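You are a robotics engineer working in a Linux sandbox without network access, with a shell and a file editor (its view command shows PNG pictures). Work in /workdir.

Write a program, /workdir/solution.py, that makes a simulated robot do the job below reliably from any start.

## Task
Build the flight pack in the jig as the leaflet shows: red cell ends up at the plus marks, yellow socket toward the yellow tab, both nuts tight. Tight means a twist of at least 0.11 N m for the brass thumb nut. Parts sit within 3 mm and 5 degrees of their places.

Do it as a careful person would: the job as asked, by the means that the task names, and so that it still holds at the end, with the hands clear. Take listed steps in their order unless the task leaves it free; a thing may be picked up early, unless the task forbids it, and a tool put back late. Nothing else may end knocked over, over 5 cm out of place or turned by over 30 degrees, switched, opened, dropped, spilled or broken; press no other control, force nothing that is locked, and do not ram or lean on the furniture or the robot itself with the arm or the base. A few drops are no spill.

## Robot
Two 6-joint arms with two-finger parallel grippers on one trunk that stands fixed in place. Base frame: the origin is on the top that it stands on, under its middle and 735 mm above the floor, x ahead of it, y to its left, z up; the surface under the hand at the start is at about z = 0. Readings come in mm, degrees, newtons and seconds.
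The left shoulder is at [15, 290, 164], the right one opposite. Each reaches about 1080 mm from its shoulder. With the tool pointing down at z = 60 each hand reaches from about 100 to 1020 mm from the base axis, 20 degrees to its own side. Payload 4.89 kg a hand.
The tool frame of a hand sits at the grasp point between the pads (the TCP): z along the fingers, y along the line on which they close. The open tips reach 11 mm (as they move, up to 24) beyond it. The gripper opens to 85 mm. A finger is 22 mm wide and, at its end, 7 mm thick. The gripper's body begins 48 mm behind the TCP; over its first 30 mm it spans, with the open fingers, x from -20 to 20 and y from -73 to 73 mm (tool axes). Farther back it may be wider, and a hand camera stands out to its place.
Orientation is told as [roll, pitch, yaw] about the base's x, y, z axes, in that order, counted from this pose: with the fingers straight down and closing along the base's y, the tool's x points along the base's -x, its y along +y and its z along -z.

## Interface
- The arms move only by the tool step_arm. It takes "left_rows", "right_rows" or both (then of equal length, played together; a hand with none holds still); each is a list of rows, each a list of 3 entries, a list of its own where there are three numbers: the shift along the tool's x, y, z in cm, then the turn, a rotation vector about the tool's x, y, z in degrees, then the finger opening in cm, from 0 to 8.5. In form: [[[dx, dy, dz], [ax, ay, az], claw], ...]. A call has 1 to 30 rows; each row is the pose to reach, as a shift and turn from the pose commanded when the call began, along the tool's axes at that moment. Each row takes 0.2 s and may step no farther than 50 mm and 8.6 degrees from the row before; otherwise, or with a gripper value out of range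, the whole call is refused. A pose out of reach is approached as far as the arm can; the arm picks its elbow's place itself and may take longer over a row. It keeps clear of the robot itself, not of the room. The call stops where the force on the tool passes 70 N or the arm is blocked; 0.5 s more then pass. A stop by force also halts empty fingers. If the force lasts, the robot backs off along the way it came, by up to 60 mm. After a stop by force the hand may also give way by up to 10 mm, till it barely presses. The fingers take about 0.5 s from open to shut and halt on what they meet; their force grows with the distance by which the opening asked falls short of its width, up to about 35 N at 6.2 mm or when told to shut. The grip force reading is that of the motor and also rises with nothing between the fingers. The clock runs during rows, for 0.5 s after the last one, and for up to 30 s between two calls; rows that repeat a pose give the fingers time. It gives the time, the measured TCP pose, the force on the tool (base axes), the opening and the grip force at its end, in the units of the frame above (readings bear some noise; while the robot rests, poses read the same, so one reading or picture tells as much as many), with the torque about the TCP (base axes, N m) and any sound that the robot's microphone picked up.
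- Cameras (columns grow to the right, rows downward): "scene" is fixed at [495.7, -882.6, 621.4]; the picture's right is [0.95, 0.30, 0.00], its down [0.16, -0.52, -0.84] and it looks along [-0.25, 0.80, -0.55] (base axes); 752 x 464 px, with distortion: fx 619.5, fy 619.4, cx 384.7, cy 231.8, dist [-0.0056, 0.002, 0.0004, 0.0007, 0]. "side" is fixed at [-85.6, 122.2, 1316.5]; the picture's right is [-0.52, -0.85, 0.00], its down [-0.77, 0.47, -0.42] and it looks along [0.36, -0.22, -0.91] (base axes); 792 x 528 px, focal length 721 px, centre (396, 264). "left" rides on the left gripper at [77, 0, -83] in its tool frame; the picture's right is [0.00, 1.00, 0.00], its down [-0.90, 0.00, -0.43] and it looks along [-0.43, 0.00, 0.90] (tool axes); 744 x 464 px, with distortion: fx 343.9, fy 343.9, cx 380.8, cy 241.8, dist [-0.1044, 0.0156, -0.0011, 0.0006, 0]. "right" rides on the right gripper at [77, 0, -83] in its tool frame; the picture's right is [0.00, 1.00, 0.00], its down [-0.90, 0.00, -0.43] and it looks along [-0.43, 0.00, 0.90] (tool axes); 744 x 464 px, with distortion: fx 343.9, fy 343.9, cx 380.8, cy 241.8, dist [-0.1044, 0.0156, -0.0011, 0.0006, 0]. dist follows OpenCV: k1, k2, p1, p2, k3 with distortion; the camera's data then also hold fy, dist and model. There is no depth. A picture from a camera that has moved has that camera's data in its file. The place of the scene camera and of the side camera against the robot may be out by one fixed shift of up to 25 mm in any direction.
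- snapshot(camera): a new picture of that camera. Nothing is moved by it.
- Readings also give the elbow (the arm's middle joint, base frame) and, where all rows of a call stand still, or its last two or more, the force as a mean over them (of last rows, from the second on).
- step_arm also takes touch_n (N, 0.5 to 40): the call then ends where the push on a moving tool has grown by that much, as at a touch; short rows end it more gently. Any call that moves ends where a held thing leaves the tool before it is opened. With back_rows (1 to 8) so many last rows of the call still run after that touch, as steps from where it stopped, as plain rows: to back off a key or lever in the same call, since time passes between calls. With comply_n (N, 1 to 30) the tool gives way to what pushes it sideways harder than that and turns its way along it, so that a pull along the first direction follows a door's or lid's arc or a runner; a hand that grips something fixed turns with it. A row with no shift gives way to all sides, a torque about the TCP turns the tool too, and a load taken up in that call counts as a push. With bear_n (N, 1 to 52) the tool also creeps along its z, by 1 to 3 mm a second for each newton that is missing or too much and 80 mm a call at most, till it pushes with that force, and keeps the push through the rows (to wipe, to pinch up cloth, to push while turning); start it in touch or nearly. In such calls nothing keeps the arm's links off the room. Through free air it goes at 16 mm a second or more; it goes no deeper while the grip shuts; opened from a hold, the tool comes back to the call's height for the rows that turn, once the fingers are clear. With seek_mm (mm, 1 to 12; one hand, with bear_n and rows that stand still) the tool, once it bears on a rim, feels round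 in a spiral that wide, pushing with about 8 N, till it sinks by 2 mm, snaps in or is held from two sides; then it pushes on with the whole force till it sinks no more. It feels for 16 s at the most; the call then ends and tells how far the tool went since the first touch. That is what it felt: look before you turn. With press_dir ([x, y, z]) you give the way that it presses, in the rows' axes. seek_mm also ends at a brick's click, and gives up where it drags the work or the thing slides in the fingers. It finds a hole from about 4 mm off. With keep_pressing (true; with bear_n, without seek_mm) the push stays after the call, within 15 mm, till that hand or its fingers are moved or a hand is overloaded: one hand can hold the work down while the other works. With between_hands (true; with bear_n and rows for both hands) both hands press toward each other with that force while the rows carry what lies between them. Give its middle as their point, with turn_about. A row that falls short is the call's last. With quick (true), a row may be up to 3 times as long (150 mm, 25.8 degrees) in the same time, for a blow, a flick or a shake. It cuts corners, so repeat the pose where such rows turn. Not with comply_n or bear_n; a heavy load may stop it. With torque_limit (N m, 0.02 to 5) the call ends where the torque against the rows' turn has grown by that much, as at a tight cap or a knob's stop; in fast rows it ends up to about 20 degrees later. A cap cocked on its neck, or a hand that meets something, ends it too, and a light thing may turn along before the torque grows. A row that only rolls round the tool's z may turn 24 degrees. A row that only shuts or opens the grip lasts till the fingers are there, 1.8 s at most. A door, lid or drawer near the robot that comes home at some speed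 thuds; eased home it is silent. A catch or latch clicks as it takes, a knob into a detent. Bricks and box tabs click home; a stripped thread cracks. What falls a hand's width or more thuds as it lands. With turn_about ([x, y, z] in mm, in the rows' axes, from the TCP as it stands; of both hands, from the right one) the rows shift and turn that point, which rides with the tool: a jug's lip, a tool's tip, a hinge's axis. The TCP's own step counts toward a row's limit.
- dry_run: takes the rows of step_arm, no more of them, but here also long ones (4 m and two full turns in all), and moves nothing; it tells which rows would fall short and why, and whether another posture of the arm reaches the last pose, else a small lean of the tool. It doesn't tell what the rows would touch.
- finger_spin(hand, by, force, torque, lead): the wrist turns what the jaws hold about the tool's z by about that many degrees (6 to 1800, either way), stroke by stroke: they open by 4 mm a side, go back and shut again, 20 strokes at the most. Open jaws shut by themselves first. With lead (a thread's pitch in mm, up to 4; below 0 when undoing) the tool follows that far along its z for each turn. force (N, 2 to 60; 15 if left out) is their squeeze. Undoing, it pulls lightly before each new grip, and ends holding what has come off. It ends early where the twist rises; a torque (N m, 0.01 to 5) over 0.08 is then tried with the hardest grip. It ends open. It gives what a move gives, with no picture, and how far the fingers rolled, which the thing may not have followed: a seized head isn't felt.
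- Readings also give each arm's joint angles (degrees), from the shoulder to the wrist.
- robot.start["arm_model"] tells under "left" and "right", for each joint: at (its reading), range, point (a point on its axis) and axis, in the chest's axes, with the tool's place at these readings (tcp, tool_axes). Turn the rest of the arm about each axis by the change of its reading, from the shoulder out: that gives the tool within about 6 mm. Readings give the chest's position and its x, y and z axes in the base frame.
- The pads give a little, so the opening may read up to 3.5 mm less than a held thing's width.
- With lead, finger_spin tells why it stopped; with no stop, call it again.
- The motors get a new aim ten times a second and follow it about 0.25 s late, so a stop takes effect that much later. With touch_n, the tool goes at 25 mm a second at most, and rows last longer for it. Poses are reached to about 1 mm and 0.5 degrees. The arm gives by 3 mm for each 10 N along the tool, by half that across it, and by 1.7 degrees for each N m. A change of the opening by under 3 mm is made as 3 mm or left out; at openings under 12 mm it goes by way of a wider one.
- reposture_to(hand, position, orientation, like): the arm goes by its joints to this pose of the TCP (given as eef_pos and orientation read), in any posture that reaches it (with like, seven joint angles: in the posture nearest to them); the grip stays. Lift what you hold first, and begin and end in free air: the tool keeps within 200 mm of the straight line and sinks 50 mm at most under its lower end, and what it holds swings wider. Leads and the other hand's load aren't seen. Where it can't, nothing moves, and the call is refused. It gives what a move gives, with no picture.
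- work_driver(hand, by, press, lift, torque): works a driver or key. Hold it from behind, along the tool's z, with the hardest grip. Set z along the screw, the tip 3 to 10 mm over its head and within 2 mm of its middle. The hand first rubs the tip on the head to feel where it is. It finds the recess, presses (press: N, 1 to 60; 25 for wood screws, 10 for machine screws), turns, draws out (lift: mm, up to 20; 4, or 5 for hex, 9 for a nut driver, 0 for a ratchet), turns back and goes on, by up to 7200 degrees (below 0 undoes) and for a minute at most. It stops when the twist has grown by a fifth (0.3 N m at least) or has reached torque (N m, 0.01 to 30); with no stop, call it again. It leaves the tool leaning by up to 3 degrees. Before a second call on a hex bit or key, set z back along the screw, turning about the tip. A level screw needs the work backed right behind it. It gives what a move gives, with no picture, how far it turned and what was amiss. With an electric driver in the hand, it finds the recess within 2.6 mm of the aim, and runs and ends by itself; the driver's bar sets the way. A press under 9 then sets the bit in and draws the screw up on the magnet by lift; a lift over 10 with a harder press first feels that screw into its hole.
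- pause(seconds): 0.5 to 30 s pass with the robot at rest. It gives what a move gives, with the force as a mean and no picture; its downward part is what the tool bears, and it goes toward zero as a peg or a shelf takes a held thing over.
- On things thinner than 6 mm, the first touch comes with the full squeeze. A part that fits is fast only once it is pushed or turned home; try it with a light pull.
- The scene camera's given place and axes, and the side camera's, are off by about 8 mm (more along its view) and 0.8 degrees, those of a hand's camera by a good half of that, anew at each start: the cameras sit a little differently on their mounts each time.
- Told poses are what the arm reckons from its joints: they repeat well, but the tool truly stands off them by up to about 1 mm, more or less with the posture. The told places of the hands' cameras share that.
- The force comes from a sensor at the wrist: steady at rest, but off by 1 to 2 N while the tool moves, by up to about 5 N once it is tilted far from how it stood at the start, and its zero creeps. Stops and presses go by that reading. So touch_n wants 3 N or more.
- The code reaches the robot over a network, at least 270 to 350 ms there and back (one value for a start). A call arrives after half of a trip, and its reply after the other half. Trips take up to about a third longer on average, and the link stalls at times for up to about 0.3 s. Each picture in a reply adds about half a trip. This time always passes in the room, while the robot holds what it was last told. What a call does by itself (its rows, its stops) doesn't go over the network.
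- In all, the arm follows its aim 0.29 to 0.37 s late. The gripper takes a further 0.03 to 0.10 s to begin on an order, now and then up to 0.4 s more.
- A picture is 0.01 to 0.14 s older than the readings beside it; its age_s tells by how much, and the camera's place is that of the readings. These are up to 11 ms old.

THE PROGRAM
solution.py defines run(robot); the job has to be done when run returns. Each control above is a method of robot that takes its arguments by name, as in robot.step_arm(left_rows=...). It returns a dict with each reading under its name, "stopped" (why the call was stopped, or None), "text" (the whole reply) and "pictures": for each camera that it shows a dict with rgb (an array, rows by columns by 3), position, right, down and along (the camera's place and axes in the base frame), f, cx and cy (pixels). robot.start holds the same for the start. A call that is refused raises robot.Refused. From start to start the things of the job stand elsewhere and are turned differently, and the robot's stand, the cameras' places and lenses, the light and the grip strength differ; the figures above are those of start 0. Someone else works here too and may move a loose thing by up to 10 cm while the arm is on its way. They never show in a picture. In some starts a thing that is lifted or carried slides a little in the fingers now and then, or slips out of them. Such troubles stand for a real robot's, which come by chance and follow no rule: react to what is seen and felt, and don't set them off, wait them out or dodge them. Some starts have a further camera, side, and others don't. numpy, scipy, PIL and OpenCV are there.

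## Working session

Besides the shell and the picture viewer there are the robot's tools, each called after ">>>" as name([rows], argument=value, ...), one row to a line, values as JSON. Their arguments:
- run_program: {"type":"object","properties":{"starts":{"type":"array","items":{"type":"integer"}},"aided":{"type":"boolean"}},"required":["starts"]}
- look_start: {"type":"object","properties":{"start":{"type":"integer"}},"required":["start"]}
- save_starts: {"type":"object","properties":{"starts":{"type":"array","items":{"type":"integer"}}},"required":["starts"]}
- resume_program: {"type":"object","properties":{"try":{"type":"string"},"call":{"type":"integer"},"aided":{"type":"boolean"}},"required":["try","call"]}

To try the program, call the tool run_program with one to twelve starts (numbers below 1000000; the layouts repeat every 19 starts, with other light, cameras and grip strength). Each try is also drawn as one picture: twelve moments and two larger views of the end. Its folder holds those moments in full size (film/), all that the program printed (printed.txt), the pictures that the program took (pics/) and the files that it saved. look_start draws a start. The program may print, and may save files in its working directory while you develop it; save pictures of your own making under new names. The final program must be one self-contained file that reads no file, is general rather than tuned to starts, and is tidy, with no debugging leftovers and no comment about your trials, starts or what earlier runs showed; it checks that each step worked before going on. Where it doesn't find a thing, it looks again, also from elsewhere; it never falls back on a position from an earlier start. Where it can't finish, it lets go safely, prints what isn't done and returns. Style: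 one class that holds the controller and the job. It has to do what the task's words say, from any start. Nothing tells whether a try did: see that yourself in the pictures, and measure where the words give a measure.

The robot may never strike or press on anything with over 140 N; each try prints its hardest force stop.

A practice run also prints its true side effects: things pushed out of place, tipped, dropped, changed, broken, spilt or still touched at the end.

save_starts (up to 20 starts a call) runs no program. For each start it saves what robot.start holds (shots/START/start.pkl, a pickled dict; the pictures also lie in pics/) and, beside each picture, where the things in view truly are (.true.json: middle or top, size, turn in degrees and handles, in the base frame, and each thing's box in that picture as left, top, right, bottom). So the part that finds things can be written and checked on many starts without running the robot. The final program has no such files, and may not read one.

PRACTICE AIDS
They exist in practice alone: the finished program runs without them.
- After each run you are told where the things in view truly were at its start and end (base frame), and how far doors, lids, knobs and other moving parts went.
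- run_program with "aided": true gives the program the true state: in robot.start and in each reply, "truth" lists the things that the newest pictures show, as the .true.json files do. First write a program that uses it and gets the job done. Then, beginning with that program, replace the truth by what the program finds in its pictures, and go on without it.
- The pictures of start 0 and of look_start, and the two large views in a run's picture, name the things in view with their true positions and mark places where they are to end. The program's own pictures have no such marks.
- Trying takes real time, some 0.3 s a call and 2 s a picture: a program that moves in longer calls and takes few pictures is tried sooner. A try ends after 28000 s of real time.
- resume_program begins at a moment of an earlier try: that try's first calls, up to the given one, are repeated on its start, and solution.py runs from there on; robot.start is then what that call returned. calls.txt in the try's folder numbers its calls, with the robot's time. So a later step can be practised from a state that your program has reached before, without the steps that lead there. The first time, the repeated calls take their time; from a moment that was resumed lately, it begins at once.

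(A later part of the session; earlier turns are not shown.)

```bash
cd /workdir && cat src/c.py src/d.py
```

```text
# ------------------------------------------------------------------------------------ the controller

ARM_SCATTER = np.diag(np.square((0.3, 0.3, 0.3, 0.15, 0.15, 0.15)))
TRAVEL_HEIGHT = 126.0       # the hand and its load pass over the table at least this high
SURVEY = [(290, 130, 20, 0), (330, 260, 15, 18), (470, 270, 10, 20), (460, 80, 10, 0)]
CALIBRATION = [(-135, -20, 50, 220), (-65, 0, -20, 150), (0, -50, 0, 220), (65, 0, 20, 150),
               (135, -20, -50, 190)]
TABLE = ((45, 760), (-640, 640))
SWEEP_OFFSETS = (0, -45, 45, -80)

# What to look for: the kinds, how many there are of them, and their looks with the turns to try.
ALL_ROUND, CELLS = range(0, 360, 6), ("plus", "minus")
SEARCHES = [(("leaflet",), 1, {"leaflet": range(-42, 43, 3)}), (("stand",), 1, {"stand": range(0, 180, 6)}),
            (("carrier",), 1, {"carrier": ALL_ROUND}), (("cover",), 1, {"cover": ALL_ROUND}),
            (("board",), 1, {"board": ALL_ROUND}), (CELLS, 6, {"upright": [0], "lying": ALL_ROUND}),
            (("nut",), 2, {"nut": [0]})]

# How each part is held: its width there, how far along its x, and the height of the finger tips.
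HOLDS = {"carrier": (49.0, 0.0, 13.5), "plus": (21.0, 0.0, 56.0), "minus": (21.0, 0.0, 60.0),
         "board": (13.4, 14.0, 5.0), "cover": (55.0, 0.0, 45.0), "nut": (17.0, 0.0, 9.5)}
ROUND = ("plus", "minus", "nut")
LEANS, STEEP_LEANS = (0, 12, -12, 22, -22, 32, -32), (45, -45, 60, -60, 70, -70)
THREAD_PITCH, NUT_TWIST, LEAST_TWIST = 0.8, 0.16, 0.125

# The leaflet's steps: the part, its seat on the carrier, how far above the seat it first meets the
# pack, and how far above it the push ends, because of the next cells or because the thread begins.
Step = namedtuple("Step", "kind place entry rest")
CELL_TOP, COVER_TOP = POCKET_FLOOR + CELL_LENGTH, FLANGE_TOP + COVER_HEIGHT
STEPS = [
    Step("carrier", (0, 0, 0), 10, 0),
    *[Step("plus", (*PLUS_POCKETS[i], POCKET_FLOOR), BLOCK_TOP - POCKET_FLOOR, 0) for i in (1, 0, 2)],
    *[Step("minus", (*place, POCKET_FLOOR), BLOCK_TOP - POCKET_FLOOR, 11) for place in MINUS_POCKETS],
    Step("board", (0, 0, CELL_TOP), STUD_TOP - CELL_TOP, 0),
    Step("cover", (0, 0, FLANGE_TOP), STUD_TOP - FLANGE_TOP, 0),
    *[Step("nut", (*place, COVER_TOP), STUD_TOP - COVER_TOP, 4.5) for place in STUDS]]
NAMES = {"plus": "red-up cell", "minus": "red-down cell"}


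def name(kind):
    return NAMES.get(kind, kind)


def stands(part):
    return tilt_of(part.pose) < 45


def thing(kind, pose, fitted=False):
    return SimpleNamespace(kind=kind, pose=pose, fitted=fitted)


class PackBuilder:
    """Finds the parts, and fits them one by one in the leaflet's order."""

    def __init__(self, robot):
        self.robot = robot
        self.state = robot.start
        self.base = {hand: np.array(robot.start["arm_model"][hand]["point"][0][:2]) for hand in SIDE}
        self.aim = {hand: self.tool(hand) for hand in SIDE}
        self.doubt = {hand: ARM_SCATTER.copy() for hand in SIDE}
        self.miss = np.zeros(6)
        self.opening = {hand: 85.0 for hand in SIDE}
        self.mount = {hand: CAMERA_MOUNT for hand in SIDE}
        self.table = {}
        self.load = {hand: None for hand in SIDE}
        self.things = [thing("trunk", frame(), True)]
        self.jig = None

    # ------------------------------------------------------------------------------------ moving

    def tool(self, hand):
        """Where the tool is measured to be."""
        return frame(*self.state[hand + "_eef_pos"], *self.state[hand + "_orientation"]) @ DOWN

    def posture(self, hand, pose):
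        """A tool pose as the arm sees it: heading, wrist radius, height, two leans and twist."""
        x, y = pose[:2, 3] - WRIST_BACK * pose[:2, 2] - self.base[hand]
        radius = max(np.hypot(x, y), WRIST_ASIDE)
        heading = np.degrees(np.arctan2(y, x) + SIDE[hand] * np.arcsin(WRIST_ASIDE / radius))
        turned = Rotation.from_matrix((frame(yaw=-heading) @ pose @ DOWN)[:3, :3])
        return np.r_[heading, radius, pose[2, 3], turned.as_euler("YXZ", degrees=True)]

    def posed(self, hand, posture):
        """The tool pose that belongs to a posture."""
        heading, radius, z, pitch, roll, twist = posture
        pose = frame(yaw=heading) @ frame(roll=roll, pitch=pitch) @ frame(yaw=twist) @ DOWN
        bearing = np.radians(heading) - SIDE[hand] * np.arcsin(WRIST_ASIDE / radius)
        wrist = self.base[hand] + radius * np.array([np.cos(bearing), np.sin(bearing)])
        pose[:3, 3] = *(wrist + WRIST_BACK * pose[:2, 2]), z
        return pose

    def arc(self, hand, start, goal, shares):
        """Poses on the way round the arm's base from start to goal."""
        first, last = self.posture(hand, start), self.posture(hand, goal)
        return [self.posed(hand, first + share * (last - first)) for share in shares]

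    def rows(self, hand, poses):
        """The poses as the rows of a call, with turns that count on past half a turn."""
        rows, before = [], np.zeros(3)
        for pose in poses:
            step = inv(self.aim[hand]) @ pose
            turn = rotation_vector(step)
            before = turn * (1 - 360 / norm(turn)) if norm(turn - before) > 180 else turn
            rows.append([(step[:3, 3] / 10).tolist(), before.tolist(), float(self.opening[hand]) / 10])
        return {hand + "_rows": rows}

    def play(self, hand, poses, **options):
        """Run the poses as one call. Gives the reason why it stopped, if it did."""
        self.state = self.robot.step_arm(**self.rows(hand, poses), **options)
        self.note('played', hand)
        if self.state["stopped"]:
            self.resume(hand)
        else:
            self.track(hand, poses[-1])
        return self.state["stopped"]

    def resume(self, hand):
        """Take the measured pose for the commanded one, after the robot has changed that itself."""
        self.aim[hand], self.doubt[hand] = self.tool(hand), ARM_SCATTER.copy()

    def track(self, hand, aim):
        """Keep up with the commanded pose, from which rows count, by a Kalman filter."""
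        way = (aim - self.aim[hand])[:3, 3]
        lever = np.eye(6)
        lever[:3, 3:] = np.radians(np.cross(np.eye(3), way)).T
        doubt = lever @ self.doubt[hand] @ lever.T + ARM_SCATTER * 0.01
        gain = doubt @ inv(doubt + ARM_SCATTER) * (norm(way) > 2)
        self.miss = difference(aim, self.tool(hand))
        self.aim[hand], self.doubt[hand] = nudge(aim, gain @ self.miss), doubt - gain @ doubt

    def glide(self, hand, way):
        """Follow a way through free air; way gives the poses for shares from 0 to 1."""
        poses = way(np.linspace(0, 1, 21))
        steps = np.array([difference(a, b) for a, b in zip(poses, poses[1:])])
        stride = 32.0 if self.load[hand] else 45.0
        count = 30 * max(norm(steps[:, :3], axis=1).max() / stride, norm(steps[:, 3:], axis=1).max() / 8)
        legs = int(count / 28) + 1
        eased = np.linspace(0, 1, int(count / legs) + 2)[1:]
        eased = np.r_[eased ** 2 * (3 - 2 * eased), 1]
        for leg in range(legs):
            if self.play(hand, way((leg + eased) / legs)):
                raise RuntimeError(f"the {hand} hand was stopped: {self.state['stopped']}")
        if norm(self.miss[:3]) > 6 or norm(self.miss[3:]) > 2:
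            self.resume(hand)
            raise RuntimeError(f"the {hand} hand did not get to its place")

    def shift(self, hand, goal):
        """Go straight to a pose through free air."""
        start = self.aim[hand]
        self.glide(hand, lambda shares: [nudge(start, share * difference(start, goal)) for share in shares])

    def feel(self, hand, goal, force=5.0):
        """Go straight toward a pose till something is touched. Gives how far short that ends."""
        start, doubt = self.aim[hand], self.doubt[hand]
        way = difference(start, goal)
        count = int(np.clip(norm(way[:3]) / 3, 2, 29))
        stopped = self.play(hand, [nudge(start, way * (i + 1) / count) for i in range(count)], touch_n=force)
        short = (goal - self.tool(hand))[:3, 3] @ way[:3] / norm(way[:3])
        if stopped:
            self.aim[hand] = nudge(start, way * (1 - short / norm(way[:3])))
            self.doubt[hand] = doubt + ARM_SCATTER * 0.2
        self.note('feel', hand, float(short), stopped and stopped[:70], self.state[hand + '_ft_force'], self.state[hand + '_ft_torque'], difference(self.aim[hand], self.tool(hand)))
        return short

    def set_fingers(self, hand, opening):
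        self.opening[hand] = opening
        self.play(hand, [self.aim[hand]] * 3)

    def in_reach(self, hand, goal):
        """Whether the arm can go round to well above the goal and down to it."""
        start, above = self.lifted(hand, self.aim[hand]), frame(z=TRAVEL_HEIGHT) @ goal
        way = self.arc(hand, start, above, np.linspace(0, 1, 12)) + [goal]
        return "fall short" not in self.robot.dry_run(**self.rows(hand, way))["text"]

    def boxes(self, hand):
        """The hand and what it holds, as boxes in the tool frame."""
        boxes = gripper_boxes(self.opening[hand])
        if self.load[hand]:
            points = carry(self.load[hand].grip, skin(self.load[hand].kind))
            boxes = np.r_[boxes, [np.c_[points.min(axis=0), points.max(axis=0)]]]
        return boxes

    def lifted(self, hand, pose):
        """The pose, raised if need be till the hand and its load pass over all that stands about."""
        return frame(z=max(0.0, TRAVEL_HEIGHT - underside(pose, self.boxes(hand)))) @ pose

    def rise(self, hand, least=0.0):
        """Go straight up, out of the reach of the things on the table."""
        goal = self.lifted(hand, frame(z=least) @ self.aim[hand])
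        if goal[2, 3] > self.aim[hand][2, 3] + 2:
            self.shift(hand, goal)

    def travel(self, hand, goal):
        """Rise, go round to above the goal, clear of the leaflet, and come down to it."""
        boxes = self.boxes(hand)
        leaflet = self.points([other for other in self.things if other.kind == "leaflet"])
        start, end = self.lifted(hand, self.aim[hand]), self.lifted(hand, goal)
        for height in range(150, 400, 40):
            between = self.arc(hand, start, end, np.linspace(0.1, 0.9, 9))
            if all(clearance(pose, boxes, leaflet) > 15 for pose in between):
                break
            start, end = (at_height(pose, max(pose[2, 3], height)) for pose in (start, end))
        self.rise(hand, start[2, 3] - self.aim[hand][2, 3])
        self.glide(hand, lambda shares: [self.lifted(hand, pose) for pose in self.arc(hand, start, end, shares)])
        if end[2, 3] > goal[2, 3] + 2:
            self.shift(hand, goal)

    def points(self, things):
        return np.concatenate([np.zeros((0, 3))] + [carry(one.pose, skin(one.kind)) for one in things])

    def shoulder_is_clear(self, hand, heading, points, margin):
        """Whether the shoulder, which swings low, stays off these points up to this heading."""
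        x, y = ((points[:, :2] - self.base[hand]) @ frame(yaw=heading)[:2, :2]).T
        return not ((np.hypot(x, y) < 240) & (x < SHOULDER_RADIUS + margin) & (SIDE[hand] * y < 0)).any()

    def park(self, hand):
        """Fold the arm up high and, once it is known what stands beside it, out to its side."""
        heading = self.posture(hand, self.aim[hand])[0]
        if any(part.kind == "carrier" for part in self.things):
            points = self.points([part for part in self.things if part.kind in HOLDS and not part.fitted])
            headings = SIDE[hand] * np.arange(20, -45, -5)
            heading = next((one for one in headings if self.shoulder_is_clear(hand, one, points, 28)), heading)
        goal = self.posed(hand, (heading, 300, 620, 0, 0, 0))
        if norm(difference(self.aim[hand], goal)) > 10:
            self.travel(hand, goal)

    def take_over(self, hand):
        """Get the other arm out of this one's way."""
        self.park("left" if hand == "right" else "right")

    # ----------------------------------------------------------------------------------- looking

    def view(self, hand):
        picture = self.robot.snapshot(camera=hand)["pictures"][hand]
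        view = SimpleNamespace(
            hand=hand, tool=self.tool(hand), opening=self.state[hand + "_opening"],
            lens={key: picture[key] for key in ("f", "fy", "cx", "cy", "dist")},
            image=cv2.GaussianBlur(picture["rgb"].astype(np.float32), (0, 0), 0.6))
        set_mount(view, self.mount[hand])
        return view

    def sweep(self, hand, offset=0):
        """Views from high up over this hand's half of the table."""
        self.take_over(hand)
        side, views = SIDE[hand], []
        for x, y, back, outward in SURVEY:
            self.travel(hand, frame(x + offset, side * (y - abs(offset)), 330, side * outward, back) @ DOWN)
            views.append(self.view(hand))
        self.table.setdefault(hand, table_colour(views))
        return views

    def find_jig(self, views):
        for _, pose in search(plan_views(views, self.table, TABLE), "jig", range(0, 360, 5), 1)[:3]:
            pose, share = best(fit([view], "jig", pose, (15, 15, 22, 0, 0, 5)) for view in views)
            if share > 0.7:
                return thing("jig", at_height(pose, 0), True)
        return None

    def calibrate(self, hand, views):
        """Work out how the camera sits on the hand, from these views and more all round the jig."""
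        self.take_over(hand)
        views, sightings = list(views), []
        for twist, x, y, z in CALIBRATION:
            above = frame(*self.jig.pose[:2, 3], z) @ DOWN
            self.travel(hand, self.posed(hand, np.r_[self.posture(hand, above)[:5], twist]) @ frame(x, y))
            views.append(self.view(hand))
        for view in views:
            pose, share = fit([view], "jig", self.jig.pose, (20, 20, 22, 0, 0, 3))
            pose, share = fit([view], "jig", pose, (3, 3, 3, 2, 2, 1))
            slopes = edge_evidence([view], "jig", pose, (), frame(*pose[:3, 3]), 2)[1]
            if share > 0.6 and len(slopes) > 150:
                arm = np.array((1, 1, 1, 0.1, 0.1, 0.1)) * (0.3 + 0.004 * norm((view.tool - pose)[:2, 3]))
                doubt = inv(slopes.T @ slopes) + np.diag(arm ** 2)
                sightings.append((view.tool, inv(view.camera) @ pose, np.linalg.cholesky(inv(doubt)).T))
        if len(sightings) < 5:
            raise RuntimeError(f"the {hand} camera does not see the jig well")

        def misfit(guess):
            mount, jig = CAMERA_MOUNT @ frame(*guess[:6]), frame(*guess[6:8], yaw=guess[8])
            return np.concatenate([guess[:6] / (10, 10, 10, 1, 1, 1)] + [
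                weights @ difference(jig, tool @ mount @ seen) for tool, seen, weights in sightings])

        start = np.r_[np.zeros(6), self.jig.pose[:2, 3], yaw_of(self.jig.pose)]
        found = least_squares(misfit, start, loss="soft_l1", f_scale=2.0).x
        self.mount[hand] = CAMERA_MOUNT @ frame(*found[:6])
        self.jig.pose = frame(*found[6:8], yaw=found[8])
        self.note('cal', hand, found, len(sightings), misfit(found).std())
        for view in views:
            set_mount(view, self.mount[hand])
        return views

    def vacant(self, places, things):
        """Which of the places on the table none of these things stands on."""
        free = np.ones(places.shape[:-1], bool)
        for one in things:
            corners = carry(one.pose, np.concatenate([piece.corners for piece in SHAPES[one.kind]]))
            edges = ConvexHull(corners[:, :2]).equations
            free &= (places @ edges[:, :2].T + edges[:, 2]).max(axis=-1) > 4
        return free

    def floor_at(self, pose):
        """The height of what a part at this place stands on."""
        for kind, top in (("stand", STAND_TOP), ("jig", JIG_TOP)):
            if not self.vacant(pose[None, :2, 3], [one for one in self.things if one.kind == kind])[0]:
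                return top
        return 0.0

    def polarity(self, views, pose):
        """The kind of a standing cell, by whether the views show its upper end red."""
        red = []
        for view in views:
            pixels = project(view, carry(pose, level(circle(15), CELL_LENGTH - 1)))
            values = sample(view.image, pixels)[sample(view.free, pixels) == 1]
            red.extend(colour_maps(values, self.table[view.hand])["red"])
        self.note('red', float(sum(red) / max(len(red), 1)), len(red))
        return "plus" if sum(red) > 0.3 * len(red) else "minus"

    def identify(self, views, look, place):
        """The thing that a look found at this place, and the share of its outline that shows."""
        kind, rest, turn = look, frame(), 0 if look in ("upright", "nut") else 12
        if look == "leaflet":
            return thing(kind, fit(views, kind, place, (8, 15, 0, 0, 0, 5), self.things)[0]), 1.0
        if look == "upright":
            rest = frame(z=self.floor_at(place))
            kind = self.polarity(views, place @ rest)
        elif look == "lying":
            kind, rest = "plus", frame(-CELL_LENGTH / 2, 0, 10.5, pitch=90)
        pose = place @ rest
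        for scale in (1, 0.5, 0.25) if turn else (0.7,):
            pose, share = fit(views, kind, pose, np.array((12, 12, 0, 0, 0, turn)) * scale, self.things,
                              frame(*(pose @ inv(rest))[:3, 3]))
        self.note('identify', look, kind, pose[:3, 3], yaw_of(pose), share)
        return thing(kind, pose), share

    def lacking(self, kind):
        """Whether fewer things like this are known than there are."""
        kinds, total, _ = next(entry for entry in SEARCHES if kind in entry[0])
        return sum(one.kind in kinds for one in self.things) < total

    def discover(self, views):
        """Find all that is not yet part of the pack. Tells whether nothing is lacking."""
        self.things = [one for one in self.things if one.fitted]
        plan = plan_views(views, self.table, TABLE)
        for kinds, total, looks in SEARCHES:
            under = "stand" if kinds == CELLS else None
            free = self.vacant(plan.places, [one for one in self.things if one.kind != under])
            places = [(score, look, place) for look, yaws in looks.items() if self.lacking(kinds[0])
                      for score, place in search(plan, look, yaws, free)]
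            places = sorted(places, key=lambda entry: -entry[0])[:2 * total + 1]
            self.note('score', [(look, round(float(score), 2)) for score, look, _ in places])
            candidates = [self.identify(views, look, place) for _, look, place in places]
            for found, share in sorted(candidates, key=lambda entry: -entry[1]):
                middle = carry(found.pose, skin(found.kind)).mean(axis=0)[None, :2]
                if share > 0.5 and self.lacking(found.kind) \
                        and self.vacant(middle, [one for one in self.things if one.kind != under])[0]:
                    self.things.append(found)
        self.note('discovered', views)
        return not any(self.lacking(kinds[0]) for kinds, _, _ in SEARCHES)

    def look_round(self, offset):
        return [view for hand in SIDE for view in self.sweep(hand, offset)]

    def take_stock(self, views, offsets):
        """Find the parts in these views, and look from further places while one is lacking."""
        for offset in offsets:
            if self.discover(views):
                return
            views = views + self.look_round(offset)
        self.discover(views)

    def survey(self):
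        """Find the jig, calibrate both cameras on it and find the parts."""
        for hand in SIDE:
            self.rise(hand, max(0, 350 - self.aim[hand][2, 3]))
        views = []
        for offset in SWEEP_OFFSETS:
            views += self.look_round(offset)
            self.jig = self.find_jig(views)
            if self.jig:
                break
        else:
            raise RuntimeError("the jig is not in sight")
        views = [view for hand in ("right", "left")
                 for view in self.calibrate(hand, [view for view in views if view.hand == hand])]
        self.things = [thing("trunk", frame(), True), self.jig]
        self.take_stock(views, SWEEP_OFFSETS[1:])
```

```bash
cd /workdir && sed -n 1,330p src/e.py
```

```text
    # ---------------------------------------------------------------------------------- planning

    def others(self, part):
        """All that stands about, but for this part and what the hands hold."""
        return [one for one in self.things if not any(one is it for it in (part, *self.load.values()))]

    def seat(self, step):
        """The pose in which a step's part is to end."""
        for one in self.things:
            if one.fitted and one.kind == "carrier":
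                return one.pose @ frame(*step.place)
        return self.jig.pose @ frame(z=JIG_TOP) @ frame(*step.place)

    def grip_for(self, part, yaw, lean):
        """The tool's pose in the part's frame when it holds the part."""
        width, x, tips = HOLDS[part.kind]
        if part.kind in CELLS and not stands(part):
            tips = 0.6 * CELL_LENGTH
        past_stud = 38 * np.sign(lean) if part.kind == "carrier" and abs(lean) > 15 else 0
        pads = frame(x, yaw=yaw) @ frame(past_stud, pitch=lean)
        grip = pads @ frame(z=finger_reach(width) - PAD_DEPTH) @ DOWN
        return frame(z=tips - underside(grip, gripper_boxes(width)[:1])) @ grip

    def strain(self, hand, pose):
        """How awkward it is for the arm to stand like this; infinite where it may not."""
        heading, radius, z, pitch, roll, twist = self.posture(hand, pose)
        forearm = z - WRIST_BACK * pose[2, 2] + WRIST_LENGTH * np.sin(np.radians(pitch))
        ahead = np.sqrt(radius ** 2 - WRIST_ASIDE ** 2) - WRIST_LENGTH * np.cos(np.radians(pitch))
        reach = np.hypot(ahead, forearm + TRAVEL_HEIGHT - SHOULDER_HEIGHT)
        studs = [carry(one.pose, level(STUDS, 0)) for one in self.things if one.kind == "carrier"]
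        if abs(twist) > TWIST_LIMIT or radius < 200 or reach > LONGEST_REACH or forearm < 175 \
                or not all(self.shoulder_is_clear(hand, heading, points, 15) for points in studs):
            return np.inf
        return (abs(twist) + pitch ** 2 + roll ** 2) / 60 + radius / 100 + max(0, 250 - radius) / 4

    def room(self, pose, opening, points):
        """How near the hand comes to the points and, less strictly, to the table."""
        boxes = gripper_boxes(opening)
        return min(clearance(pose, boxes, points), 2 * underside(pose, boxes))

    def obstacles(self, part, place):
        points = self.points(self.others(part))
        return points[norm(points[:, :2] - place[:2, 3], axis=1) < 300]

    def ways_to_place(self, part, goal, leans):
        """For each hand and lean, the cost of each turn of the grip with the part at the goal."""
        points, ways = self.obstacles(part, goal), {}
        leans = [lean for lean in leans if clearance(
            self.grip_for(part, 0, lean), gripper_boxes(HOLDS[part.kind][0] + 8), skin(part.kind)) > 2]
        for lean, yaw in product(leans, range(0, 360, 15 if part.kind in ROUND else 180)):
            pose = goal @ self.grip_for(part, yaw, lean)
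            strains = {hand: self.strain(hand, pose) for hand in SIDE}
            room = self.room(pose, HOLDS[part.kind][0] + 5, points) if min(strains.values()) < np.inf else 0
            for hand, strain in strains.items():
                if room > 1 and strain < np.inf:
                    ways.setdefault((hand, lean), {})[yaw] = 30 / min(room, 6) + strain
        return ways

    def ways_to_move(self, part, goal, leans):
        """The plans by which one grip takes the part from where it is to the goal."""
        width, ways = HOLDS[part.kind][0], self.ways_to_place(part, goal, leans)
        points = self.obstacles(part, part.pose)
        yaws = range(0, 360, 15 if part.kind in ROUND and stands(part) else 180)
        for (hand, lean), yaw in product(ways, yaws):
            costs = ways[hand, lean]
            last_yaw = min(costs, key=costs.get) if part.kind in ROUND else yaw
            pose = part.pose @ self.grip_for(part, yaw, lean)
            pose[2, 3] += max(0, 3 - underside(pose, gripper_boxes(width)[:1]))
            cost = costs.get(last_yaw, np.inf) + self.strain(hand, pose)
            for spare in (16, 8) if cost < np.inf else ():
                room = min(self.room(pose, width + spare, points), spare / 2)
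                if room > 1.5:
                    yield SimpleNamespace(cost=cost + 40 / room, hand=hand, part=part, lean=lean,
                                          grip=inv(part.pose) @ pose, opening=width + spare,
                                          turn=frame(yaw=last_yaw - yaw))

    def plan(self, parts, goal, leans):
        """Choose among the parts, the hands and the grips; the roomiest and plainest first."""
        plans = [plan for part in parts for plan in self.ways_to_move(part, goal, leans)]
        tried = []
        for plan in sorted(plans, key=lambda plan: plan.cost):
            choice = (plan.hand, id(plan.part), plan.lean)
            if tried.count(choice) < 4:
                tried.append(choice)
                self.take_over(plan.hand)
                if all(self.in_reach(plan.hand, pose @ plan.grip) for pose in (plan.part.pose, goal @ plan.turn)):
                    self.note('plan', plan.part.kind, plan.hand, plan.part.pose[:3, 3], 'lean', plan.lean, 'open', plan.opening, 'cost', float(plan.cost), len(tried), 'to', goal[:3, 3])
                    return plan
        return None

    def spare_places(self, part):
        """A few free places on the table where the part could stand, the nearest first."""
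        places = np.array(list(product(range(200, 481, 20), range(-280, 281, 20))), float)
        size = norm(skin(part.kind)[:, :2], axis=1).max()
        gap = cKDTree(self.points(self.others(part))[:, :2]).query(places)[0] - size
        merit = np.minimum(gap, 60) - 0.1 * norm(places - part.pose[:2, 3], axis=1)
        cramped = np.min([norm(places - base, axis=1) for base in self.base.values()], axis=0) < 270
        merit[(gap < 20) | cramped | ~self.vacant(places, self.others(part))] = -np.inf
        for _ in range(5):
            if merit.max() > -np.inf:
                place = places[merit.argmax()]
                merit[norm(places - place, axis=1) < 70] = -np.inf
                yield frame(*place, yaw=yaw_of(part.pose) if stands(part) else 0)

    # --------------------------------------------------------------------------- taking and leaving

    def sight(self, hand, part, span):
        """Look at a part where it stands and correct its pose; it may be out by span."""
        view = self.view(hand)
        up, turn = 0 if part.kind in ROUND else 1.2, 0 if part.kind in ROUND and stands(part) else span / 2
        pose, share = fit([view], part.kind, part.pose, (span, span, up, 0, 0, turn), self.others(part))
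        self.show('sight', view, part.kind, pose, share, difference(part.pose, pose))
        if share < 0.4 or not self.is_right_way_up(view, part.kind, pose):
            raise RuntimeError(f"the {name(part.kind)} is not where it was seen")
        part.pose = pose

    def is_right_way_up(self, view, kind, pose):
        return kind not in CELLS or tilt_of(pose) > 45 or self.polarity([view], pose) == kind

    def is_held(self, hand, part):
        return -4.5 < self.state[hand + "_opening"] - HOLDS[part.kind][0] < 3

    def pick(self, plan):
        """Come down to the part, looking at it on the way, and take it."""
        hand, part = plan.hand, plan.part
        self.opening[hand] = plan.opening
        self.travel(hand, self.lifted(hand, part.pose @ plan.grip))
        self.sight(hand, part, 8)
        for height, span in ((30, 3), (0, 2)):
            if self.feel(hand, frame(z=height) @ part.pose @ plan.grip) > 2:
                raise RuntimeError(f"something is in the way to the {name(part.kind)}")
            self.sight(hand, part, span)
        part.grip = inv(self.tool(hand)) @ part.pose
        part.grip[1, 3] = inv(plan.grip)[1, 3]
        self.set_fingers(hand, 0)
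        self.note('closed', self.state[hand + '_opening'], self.state[hand + '_finger_force'], self.state[hand + '_ft_force'])
        if not self.is_held(hand, part):
            self.set_fingers(hand, plan.opening)
            raise RuntimeError(f"the {name(part.kind)} is not between the fingers")
        self.load[hand] = part
        self.shift(hand, frame(z=12) @ self.aim[hand])

    def ease(self, hand):
        """Stop pushing down, so that the hand stays where it is when the fingers open."""
        self.play(hand, [at_height(self.aim[hand], self.tool(hand)[2, 3])])

    def let_go(self, hand, spare):
        self.load[hand] = None
        self.set_fingers(hand, min(self.state[hand + "_opening"] + spare, 85))
        self.rise(hand, 45)

    def put_down(self, hand, pose):
        """Set the held part down at this pose."""
        part = self.load[hand]
        goal = pose @ inv(part.grip)
        self.travel(hand, self.lifted(hand, goal))
        self.feel(hand, frame(z=-1.5) @ goal, 6)
        self.ease(hand)
        self.let_go(hand, 10)
        part.pose = pose

    def suits(self, hand, pose):
        """Whether the hand, gripping as it does, has room to bring its load to this pose."""
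        part = self.load[hand]
        tool, points = pose @ inv(part.grip), self.obstacles(part, pose)
        return self.strain(hand, tool) < np.inf and self.room(tool, HOLDS[part.kind][0] + 3, points) > 0.5

    def set_aside(self, hand):
        """Set the held part down in a free place."""
        part = self.load[hand]
        poses = [place @ frame(yaw=yaw) for place in self.spare_places(part) for yaw in range(0, 360, 30)]
        for pose in sorted(poses, key=lambda pose: self.strain(hand, pose @ inv(part.grip))):
            if self.suits(hand, pose) and self.in_reach(hand, pose @ inv(part.grip)):
                return self.put_down(hand, pose)
        raise RuntimeError(f"there is no place to set the {name(part.kind)} down")

    def rearrange(self, kind):
        """Stand a part of this kind in a free place, or else a part that crowds it."""
        loose = [one for one in self.things if one.kind in HOLDS and not one.fitted]
        for part in loose:
            if {kind, part.kind} == set(CELLS) and not stands(part):
                part.kind, part.pose = kind, part.pose @ frame(z=CELL_LENGTH, roll=180)
        wanted = [part for part in loose if part.kind == kind]
        if not wanted:
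            raise RuntimeError(f"no {name(kind)} is in sight")
        crowding = [part for part in loose if part.kind != kind and stands(part)
                    and norm((part.pose - wanted[0].pose)[:2, 3]) < 140]
        crowding.sort(key=lambda part: norm((part.pose - wanted[0].pose)[:2, 3]))
        for part in wanted + crowding:
            for place in self.spare_places(part):
                plan = self.plan([part], place, LEANS + STEEP_LEANS[:2] if stands(part) else STEEP_LEANS)
                if plan:
                    self.pick(plan)
                    return self.put_down(plan.hand, place @ plan.turn)
        raise RuntimeError(f"no hand has room to take the {name(kind)}")

    def plan_step(self, step, parts):
        leans = (0,) if step.kind == "nut" else LEANS
        return self.plan(parts, frame(z=step.rest) @ self.seat(step), leans)

    def fetch(self, step):
        """Take a part for the step, in a grip that suits its seat."""
        for _ in range(4):
            plan = self.plan_step(step, [one for one in self.things
                                         if one.kind == step.kind and stands(one) and not one.fitted])
            if plan:
                self.pick(plan)
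                return plan
            self.rearrange(step.kind)
        raise RuntimeError(f"no grip on the {name(step.kind)} suits its seat")

    # ------------------------------------------------------------------------------------ fitting

    def see_pack(self, view):
        """Correct where the jig and the carrier are, as this view shows them."""
        for part in self.things:
            if part.fitted and part.kind in ("jig", "carrier"):
                start, span = (part.pose, 2.0) if part is self.jig else (self.jig.pose @ frame(z=JIG_TOP), 0.7)
                others = self.others(part) + [self.load[view.hand]]
                pose, share = fit([view], part.kind, start, (span, span, 0, 0, 0, 0.5), others)
                self.show('pack', view, part.kind, pose, share, difference(start, pose))
                part.pose = pose if share > 0.5 else start

    def see_load(self, hand):
        """Where the held part is. It may have sagged or swung between the pads, or shifted anyhow."""
        view, part = self.view(hand), self.load[hand]
        hinge = frame(*carry(view.tool, (0, 0, finger_reach(view.opening) - PAD_DEPTH)),
                      yaw=np.degrees(np.arctan2(-view.tool[0, 1], view.tool[1, 1])))
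        swing = 0.5 if part.kind == "nut" else 6
        sagged, shifted = (fit([view], part.kind, view.tool @ part.grip, span, self.others(part), hinge)
                           for span in ((0.2, 0.7, 10, 0.3, swing, 0.3), (8, 0.7, 10, 0.5, 10, 0.5)))
        pose, share = sagged if sagged[1] > shifted[1] - 0.12 else shifted
        self.show('held', view, part.kind, pose, share, difference(inv(hinge) @ view.tool @ part.grip, inv(hinge) @ pose))
        self.note('shares', float(sagged[1]), float(shifted[1]))
        if share < 0.4 or not self.is_held(hand, part):
            raise RuntimeError(f"the {name(part.kind)} does not sit in the fingers as it did")
        part.pose = pose
        return inv(view.tool) @ pose

    def insert(self, plan, step):
        """Lower the held part onto its seat and push it home; aim anew if it catches."""
        hand, part = plan.hand, plan.part

        def goal(z, aside=(0, 0)):
            return frame(*aside, z) @ self.seat(step) @ plan.turn @ inv(part.grip)

        self.travel(hand, self.lifted(hand, goal(step.entry + 15)))
        for aside in ((0, 0), (0, 0), (1, 0), (-1, 0), (0, 1), (0, -1)):
            part.grip = self.see_load(hand)
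            if not self.suits(hand, goal(step.rest) @ part.grip):
                raise RuntimeError(f"the {name(part.kind)} has shifted too far in the fingers")
            self.feel(hand, goal(step.entry + 10))
            part.pose = self.tool(hand) @ part.grip
            self.see_pack(self.view(hand))
            droop = (self.tool(hand) - self.aim[hand])[:2, :3] @ part.grip[:3, 3]
            self.feel(hand, goal(step.entry + 3, aside - droop))
            self.feel(hand, goal(step.rest - 3, aside - droop), 12)
            self.ease(hand)
            self.see_load(hand)
            self.note('off', difference(self.seat(step) @ plan.turn, part.pose))
            if (part.pose - self.seat(step))[2, 3] < step.rest + 2.5:
                return
            self.rise(hand, 15)
        raise RuntimeError(f"the {name(part.kind)} does not go in")

    def twist_held(self, hand):
        """Turn the nut on in small steps. Gives the greatest twist that it bears at rest."""
        posture = self.posture(hand, self.aim[hand])
        self.shift(hand, self.posed(hand, np.r_[posture[:5], np.clip(posture[5], -70, 150)]))
        zero, greatest = self.state[hand + "_ft_torque"][2], 0.0
        opening = self.state[hand + "_opening"]
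        self.set_fingers(hand, 0)
        for _ in range(32):
            self.play(hand, [self.aim[hand] @ frame(yaw=2.5)] * 2)
            greatest = max(greatest, self.state[hand + "_ft_torque"][2] - zero)
            if greatest >= NUT_TWIST:
                break
        self.note('twist', float(greatest), _, self.state[hand + '_opening'], self.state[hand + '_finger_force'])
        self.set_fingers(hand, opening)
        return greatest

    def tighten(self, hand, step):
        """Spin the nut down its stud till it holds the twist."""
        self.load[hand] = None
        lowest = self.seat(step)[2, 3] + HOLDS["nut"][2] + finger_reach(HOLDS["nut"][0])
        for _ in range(8):
            self.state = self.robot.finger_spin(hand=hand, by=900, torque=NUT_TWIST, lead=THREAD_PITCH)
            stopped, self.opening[hand] = self.state["stopped"], self.state[hand + "_opening"]
            self.resume(hand)
            self.note('spin', self.state['fingers rolled'], stopped, self.tool(hand)[:3, 3], self.state[hand + '_ft_force'])
            if self.aim[hand][2, 3] < lowest:
                self.shift(hand, at_height(self.aim[hand], lowest + 1))
            if stopped and self.twist_held(hand) >= LEAST_TWIST:
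                return
        raise RuntimeError("the nut does not get tight")

    def height_over_seat(self, hand, step, part):
        """How far above its seat a look shows the step's part; infinite if it does not show."""
        view, seat = self.view(hand), self.seat(step)
        pose, share = best(fit([view], step.kind, frame(z=z) @ seat, (2, 2, 5, 1, 1, 1), self.others(part))
                           for z in {0, step.rest})
        self.show('check', view, step.kind, pose, share, difference(seat, pose))
        shows = share > 0.55 and tilt_of(pose) < 3 and self.is_right_way_up(view, step.kind, pose)
        return (pose - seat)[2, 3] if shows else np.inf

    def confirm(self, plan, step):
        """Make sure that the part is home; press a cell down that has not slid home by itself."""
        hand = plan.hand
        for turn in (0, 50, -100):
            posture = self.posture(hand, self.aim[hand])
            posture[5] -= turn * np.sign(posture[5])
            if turn:
                self.travel(hand, self.posed(hand, posture))
            if self.height_over_seat(hand, step, plan.part) < 2.8:
                plan.part.pose, plan.part.fitted = self.seat(step), True
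                return
            if step.kind == "minus":
                goal = frame(z=step.rest - 3) @ self.seat(step) @ plan.turn @ plan.grip
                self.opening[hand] = 0
                self.travel(hand, self.lifted(hand, goal))
                self.feel(hand, goal, 8)
                self.opening[hand] = plan.opening
                self.rise(hand)
        raise RuntimeError(f"the {name(step.kind)} does not show in its seat")

    def find_at_seat(self, step):
        """Look whether a part that is nowhere on the table is at its seat. Gives a plan if so."""
        part = thing(step.kind, frame(z=step.rest) @ self.seat(step))
        plan = self.plan_step(step, [part])
```

```bash
cd /workdir && sed -n 331,700p src/e.py; cat dev/common.py dev/tail.py dev/mk.sh
```

```text
        if not plan:
            return None
        self.opening[plan.hand], plan.turn = plan.opening, frame()
        self.travel(plan.hand, self.lifted(plan.hand, frame(z=45) @ part.pose @ plan.grip))
        if self.height_over_seat(plan.hand, step, part) > step.rest + 4:
            return None
        self.things.append(part)
        if step.kind == "nut":
            self.feel(plan.hand, part.pose @ plan.grip)
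        return plan

    # ------------------------------------------------------------------------------------ the job

    def assemble(self, step):
        """Carry out one step of the leaflet."""
        plan = self.find_at_seat(step) if self.lacking(step.kind) else None
        if not plan:
            plan = self.fetch(step)
            self.insert(plan, step)
        if step.kind == "nut":
            self.tighten(plan.hand, step)
        self.let_go(plan.hand, 5 if step.kind in ROUND else 10)
        self.confirm(plan, step)

    def free_hands(self):
        """Set aside what a hand still holds, and lift both hands clear."""
        for hand, part in self.load.items():
            if part and self.state[hand + "_opening"] > 5:
                self.set_aside(hand)
            self.load[hand] = None
            self.rise(hand)
            self.opening[hand] = 85.0

    def persist(self, step):
        """Carry out a step; after a mishap, free the hands, look round anew and try again."""
        for attempt in range(6):
            try:
                if attempt:
                    self.free_hands()
                    offsets = np.roll(SWEEP_OFFSETS, 1 - attempt)
                    self.take_stock(self.look_round(offsets[0]), offsets[1:3])
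                return self.assemble(step)
            except (RuntimeError, self.robot.Refused) as mishap:
                print(f"While fitting the {name(step.kind)}: {mishap}.")
                self.note('mishap')
        raise RuntimeError(f"the {name(step.kind)} could not be fitted")

    def withdraw(self):
        """Leave both hands open, empty and clear of the work."""
        try:
            self.free_hands()
            for hand in SIDE:
                self.park(hand)
        except (RuntimeError, self.robot.Refused) as mishap:
            print(f"The hands could not be drawn back all the way: {mishap}.")

    def build(self):
        left = list(STEPS)
        try:
            self.survey()
            while left:
                self.note('==', left[0].kind)
                self.persist(left[0])
                left.pop(0)
            print("The pack is built and both nuts are tight.")
        except (RuntimeError, self.robot.Refused) as mishap:
            print(f"Stopped because {mishap}. Not fitted: {', '.join(name(step.kind) for step in left)}.")
        self.withdraw()


def run(robot):
    PackBuilder(robot).build()


import pickle, traceback
np.set_printoptions(precision=2,suppress=True,linewidth=200)
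SHOTS=[]; LOG=[]; DISC=[]
def _pack(v): return (v.hand,v.tool,v.opening,v.lens,cv2.imencode('.png',v.image.round().astype(np.uint8))[1])
def _note(s,*a):
    if a[0]=='played':
        t=[l for l in s.state['text'].split('\n') if not l.startswith(('left','right','chest','time'))]
        if not t: return
        a=('reply',a[1],' | '.join(t)[:300],s.tool(a[1])[:3,3],s.state[a[1]+'_opening'])
    if a[0]=='discovered':
        DISC.append(dict(views=[_pack(v) for v in a[1]],mount=dict(s.mount),table=s.table,things=[(t.kind,t.pose,t.fitted) for t in s.things],truth=TRUTH[-len(a[1]):]))
        a=('discovered',len(DISC)-1,' '.join(f"{t.kind}({t.pose[0,3]:.0f},{t.pose[1,3]:.0f},{yaw_of(t.pose):.0f}{'' if stands(t) else ',lying'})" for t in s.things if not t.fitted))
    if a[0]=='mishap': a=('MISHAP',traceback.format_exc().strip().split('\n')[-1],[l.split()[-1] for l in traceback.format_exc().split('\n') if l.startswith('  File')])
    LOG.append(' '.join(map(str,[getattr(s,'calls',0),f"{s.state['time']:.0f}s",*[round(float(x),2) if isinstance(x,float) else x for x in a]])))
def _show(s,tag,v,kind,pose,share,d):
    _note(s,tag,kind,'#%d'%len(SHOTS),float(share),d)
    SHOTS.append(dict(tag=tag,kind=kind,pose=pose,share=share,view=_pack(v),mount=s.mount[v.hand],things=[(t.kind,t.pose,t.fitted) for t in s.things],truth=TRUTH[-1] if TRUTH else None))
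PackBuilder.note=_note; PackBuilder.show=_show
TRUTH=[]
class Counted:
    def __init__(s,r): s.r=r; s.start=r.start; s.Refused=r.Refused; s.n=0
    def __getattr__(s,k):
        def f(**a):
            s.n+=1; s.b.calls=s.n; o=getattr(s.r,k)(**a)
            if k=='snapshot': TRUTH.append(o.get('truth'))
            return o
        return f
def _save():
    pickle.dump(SHOTS,open('shots.pkl','wb')); pickle.dump(DISC,open('disc.pkl','wb')); open('log.txt','w').write('\n'.join(LOG)+'\n')
def run(robot):
    r=Counted(robot); b=r.b=PackBuilder(r)
    try: b.build()
    except Exception: traceback.print_exc()
    _save()
cd /workdir; cat src/?.py dev/common.py dev/${1:-tail}.py > solution.py; python3 -c "import ast;ast.parse(open('solution.py').read())"; wc -l solution.py; date
```

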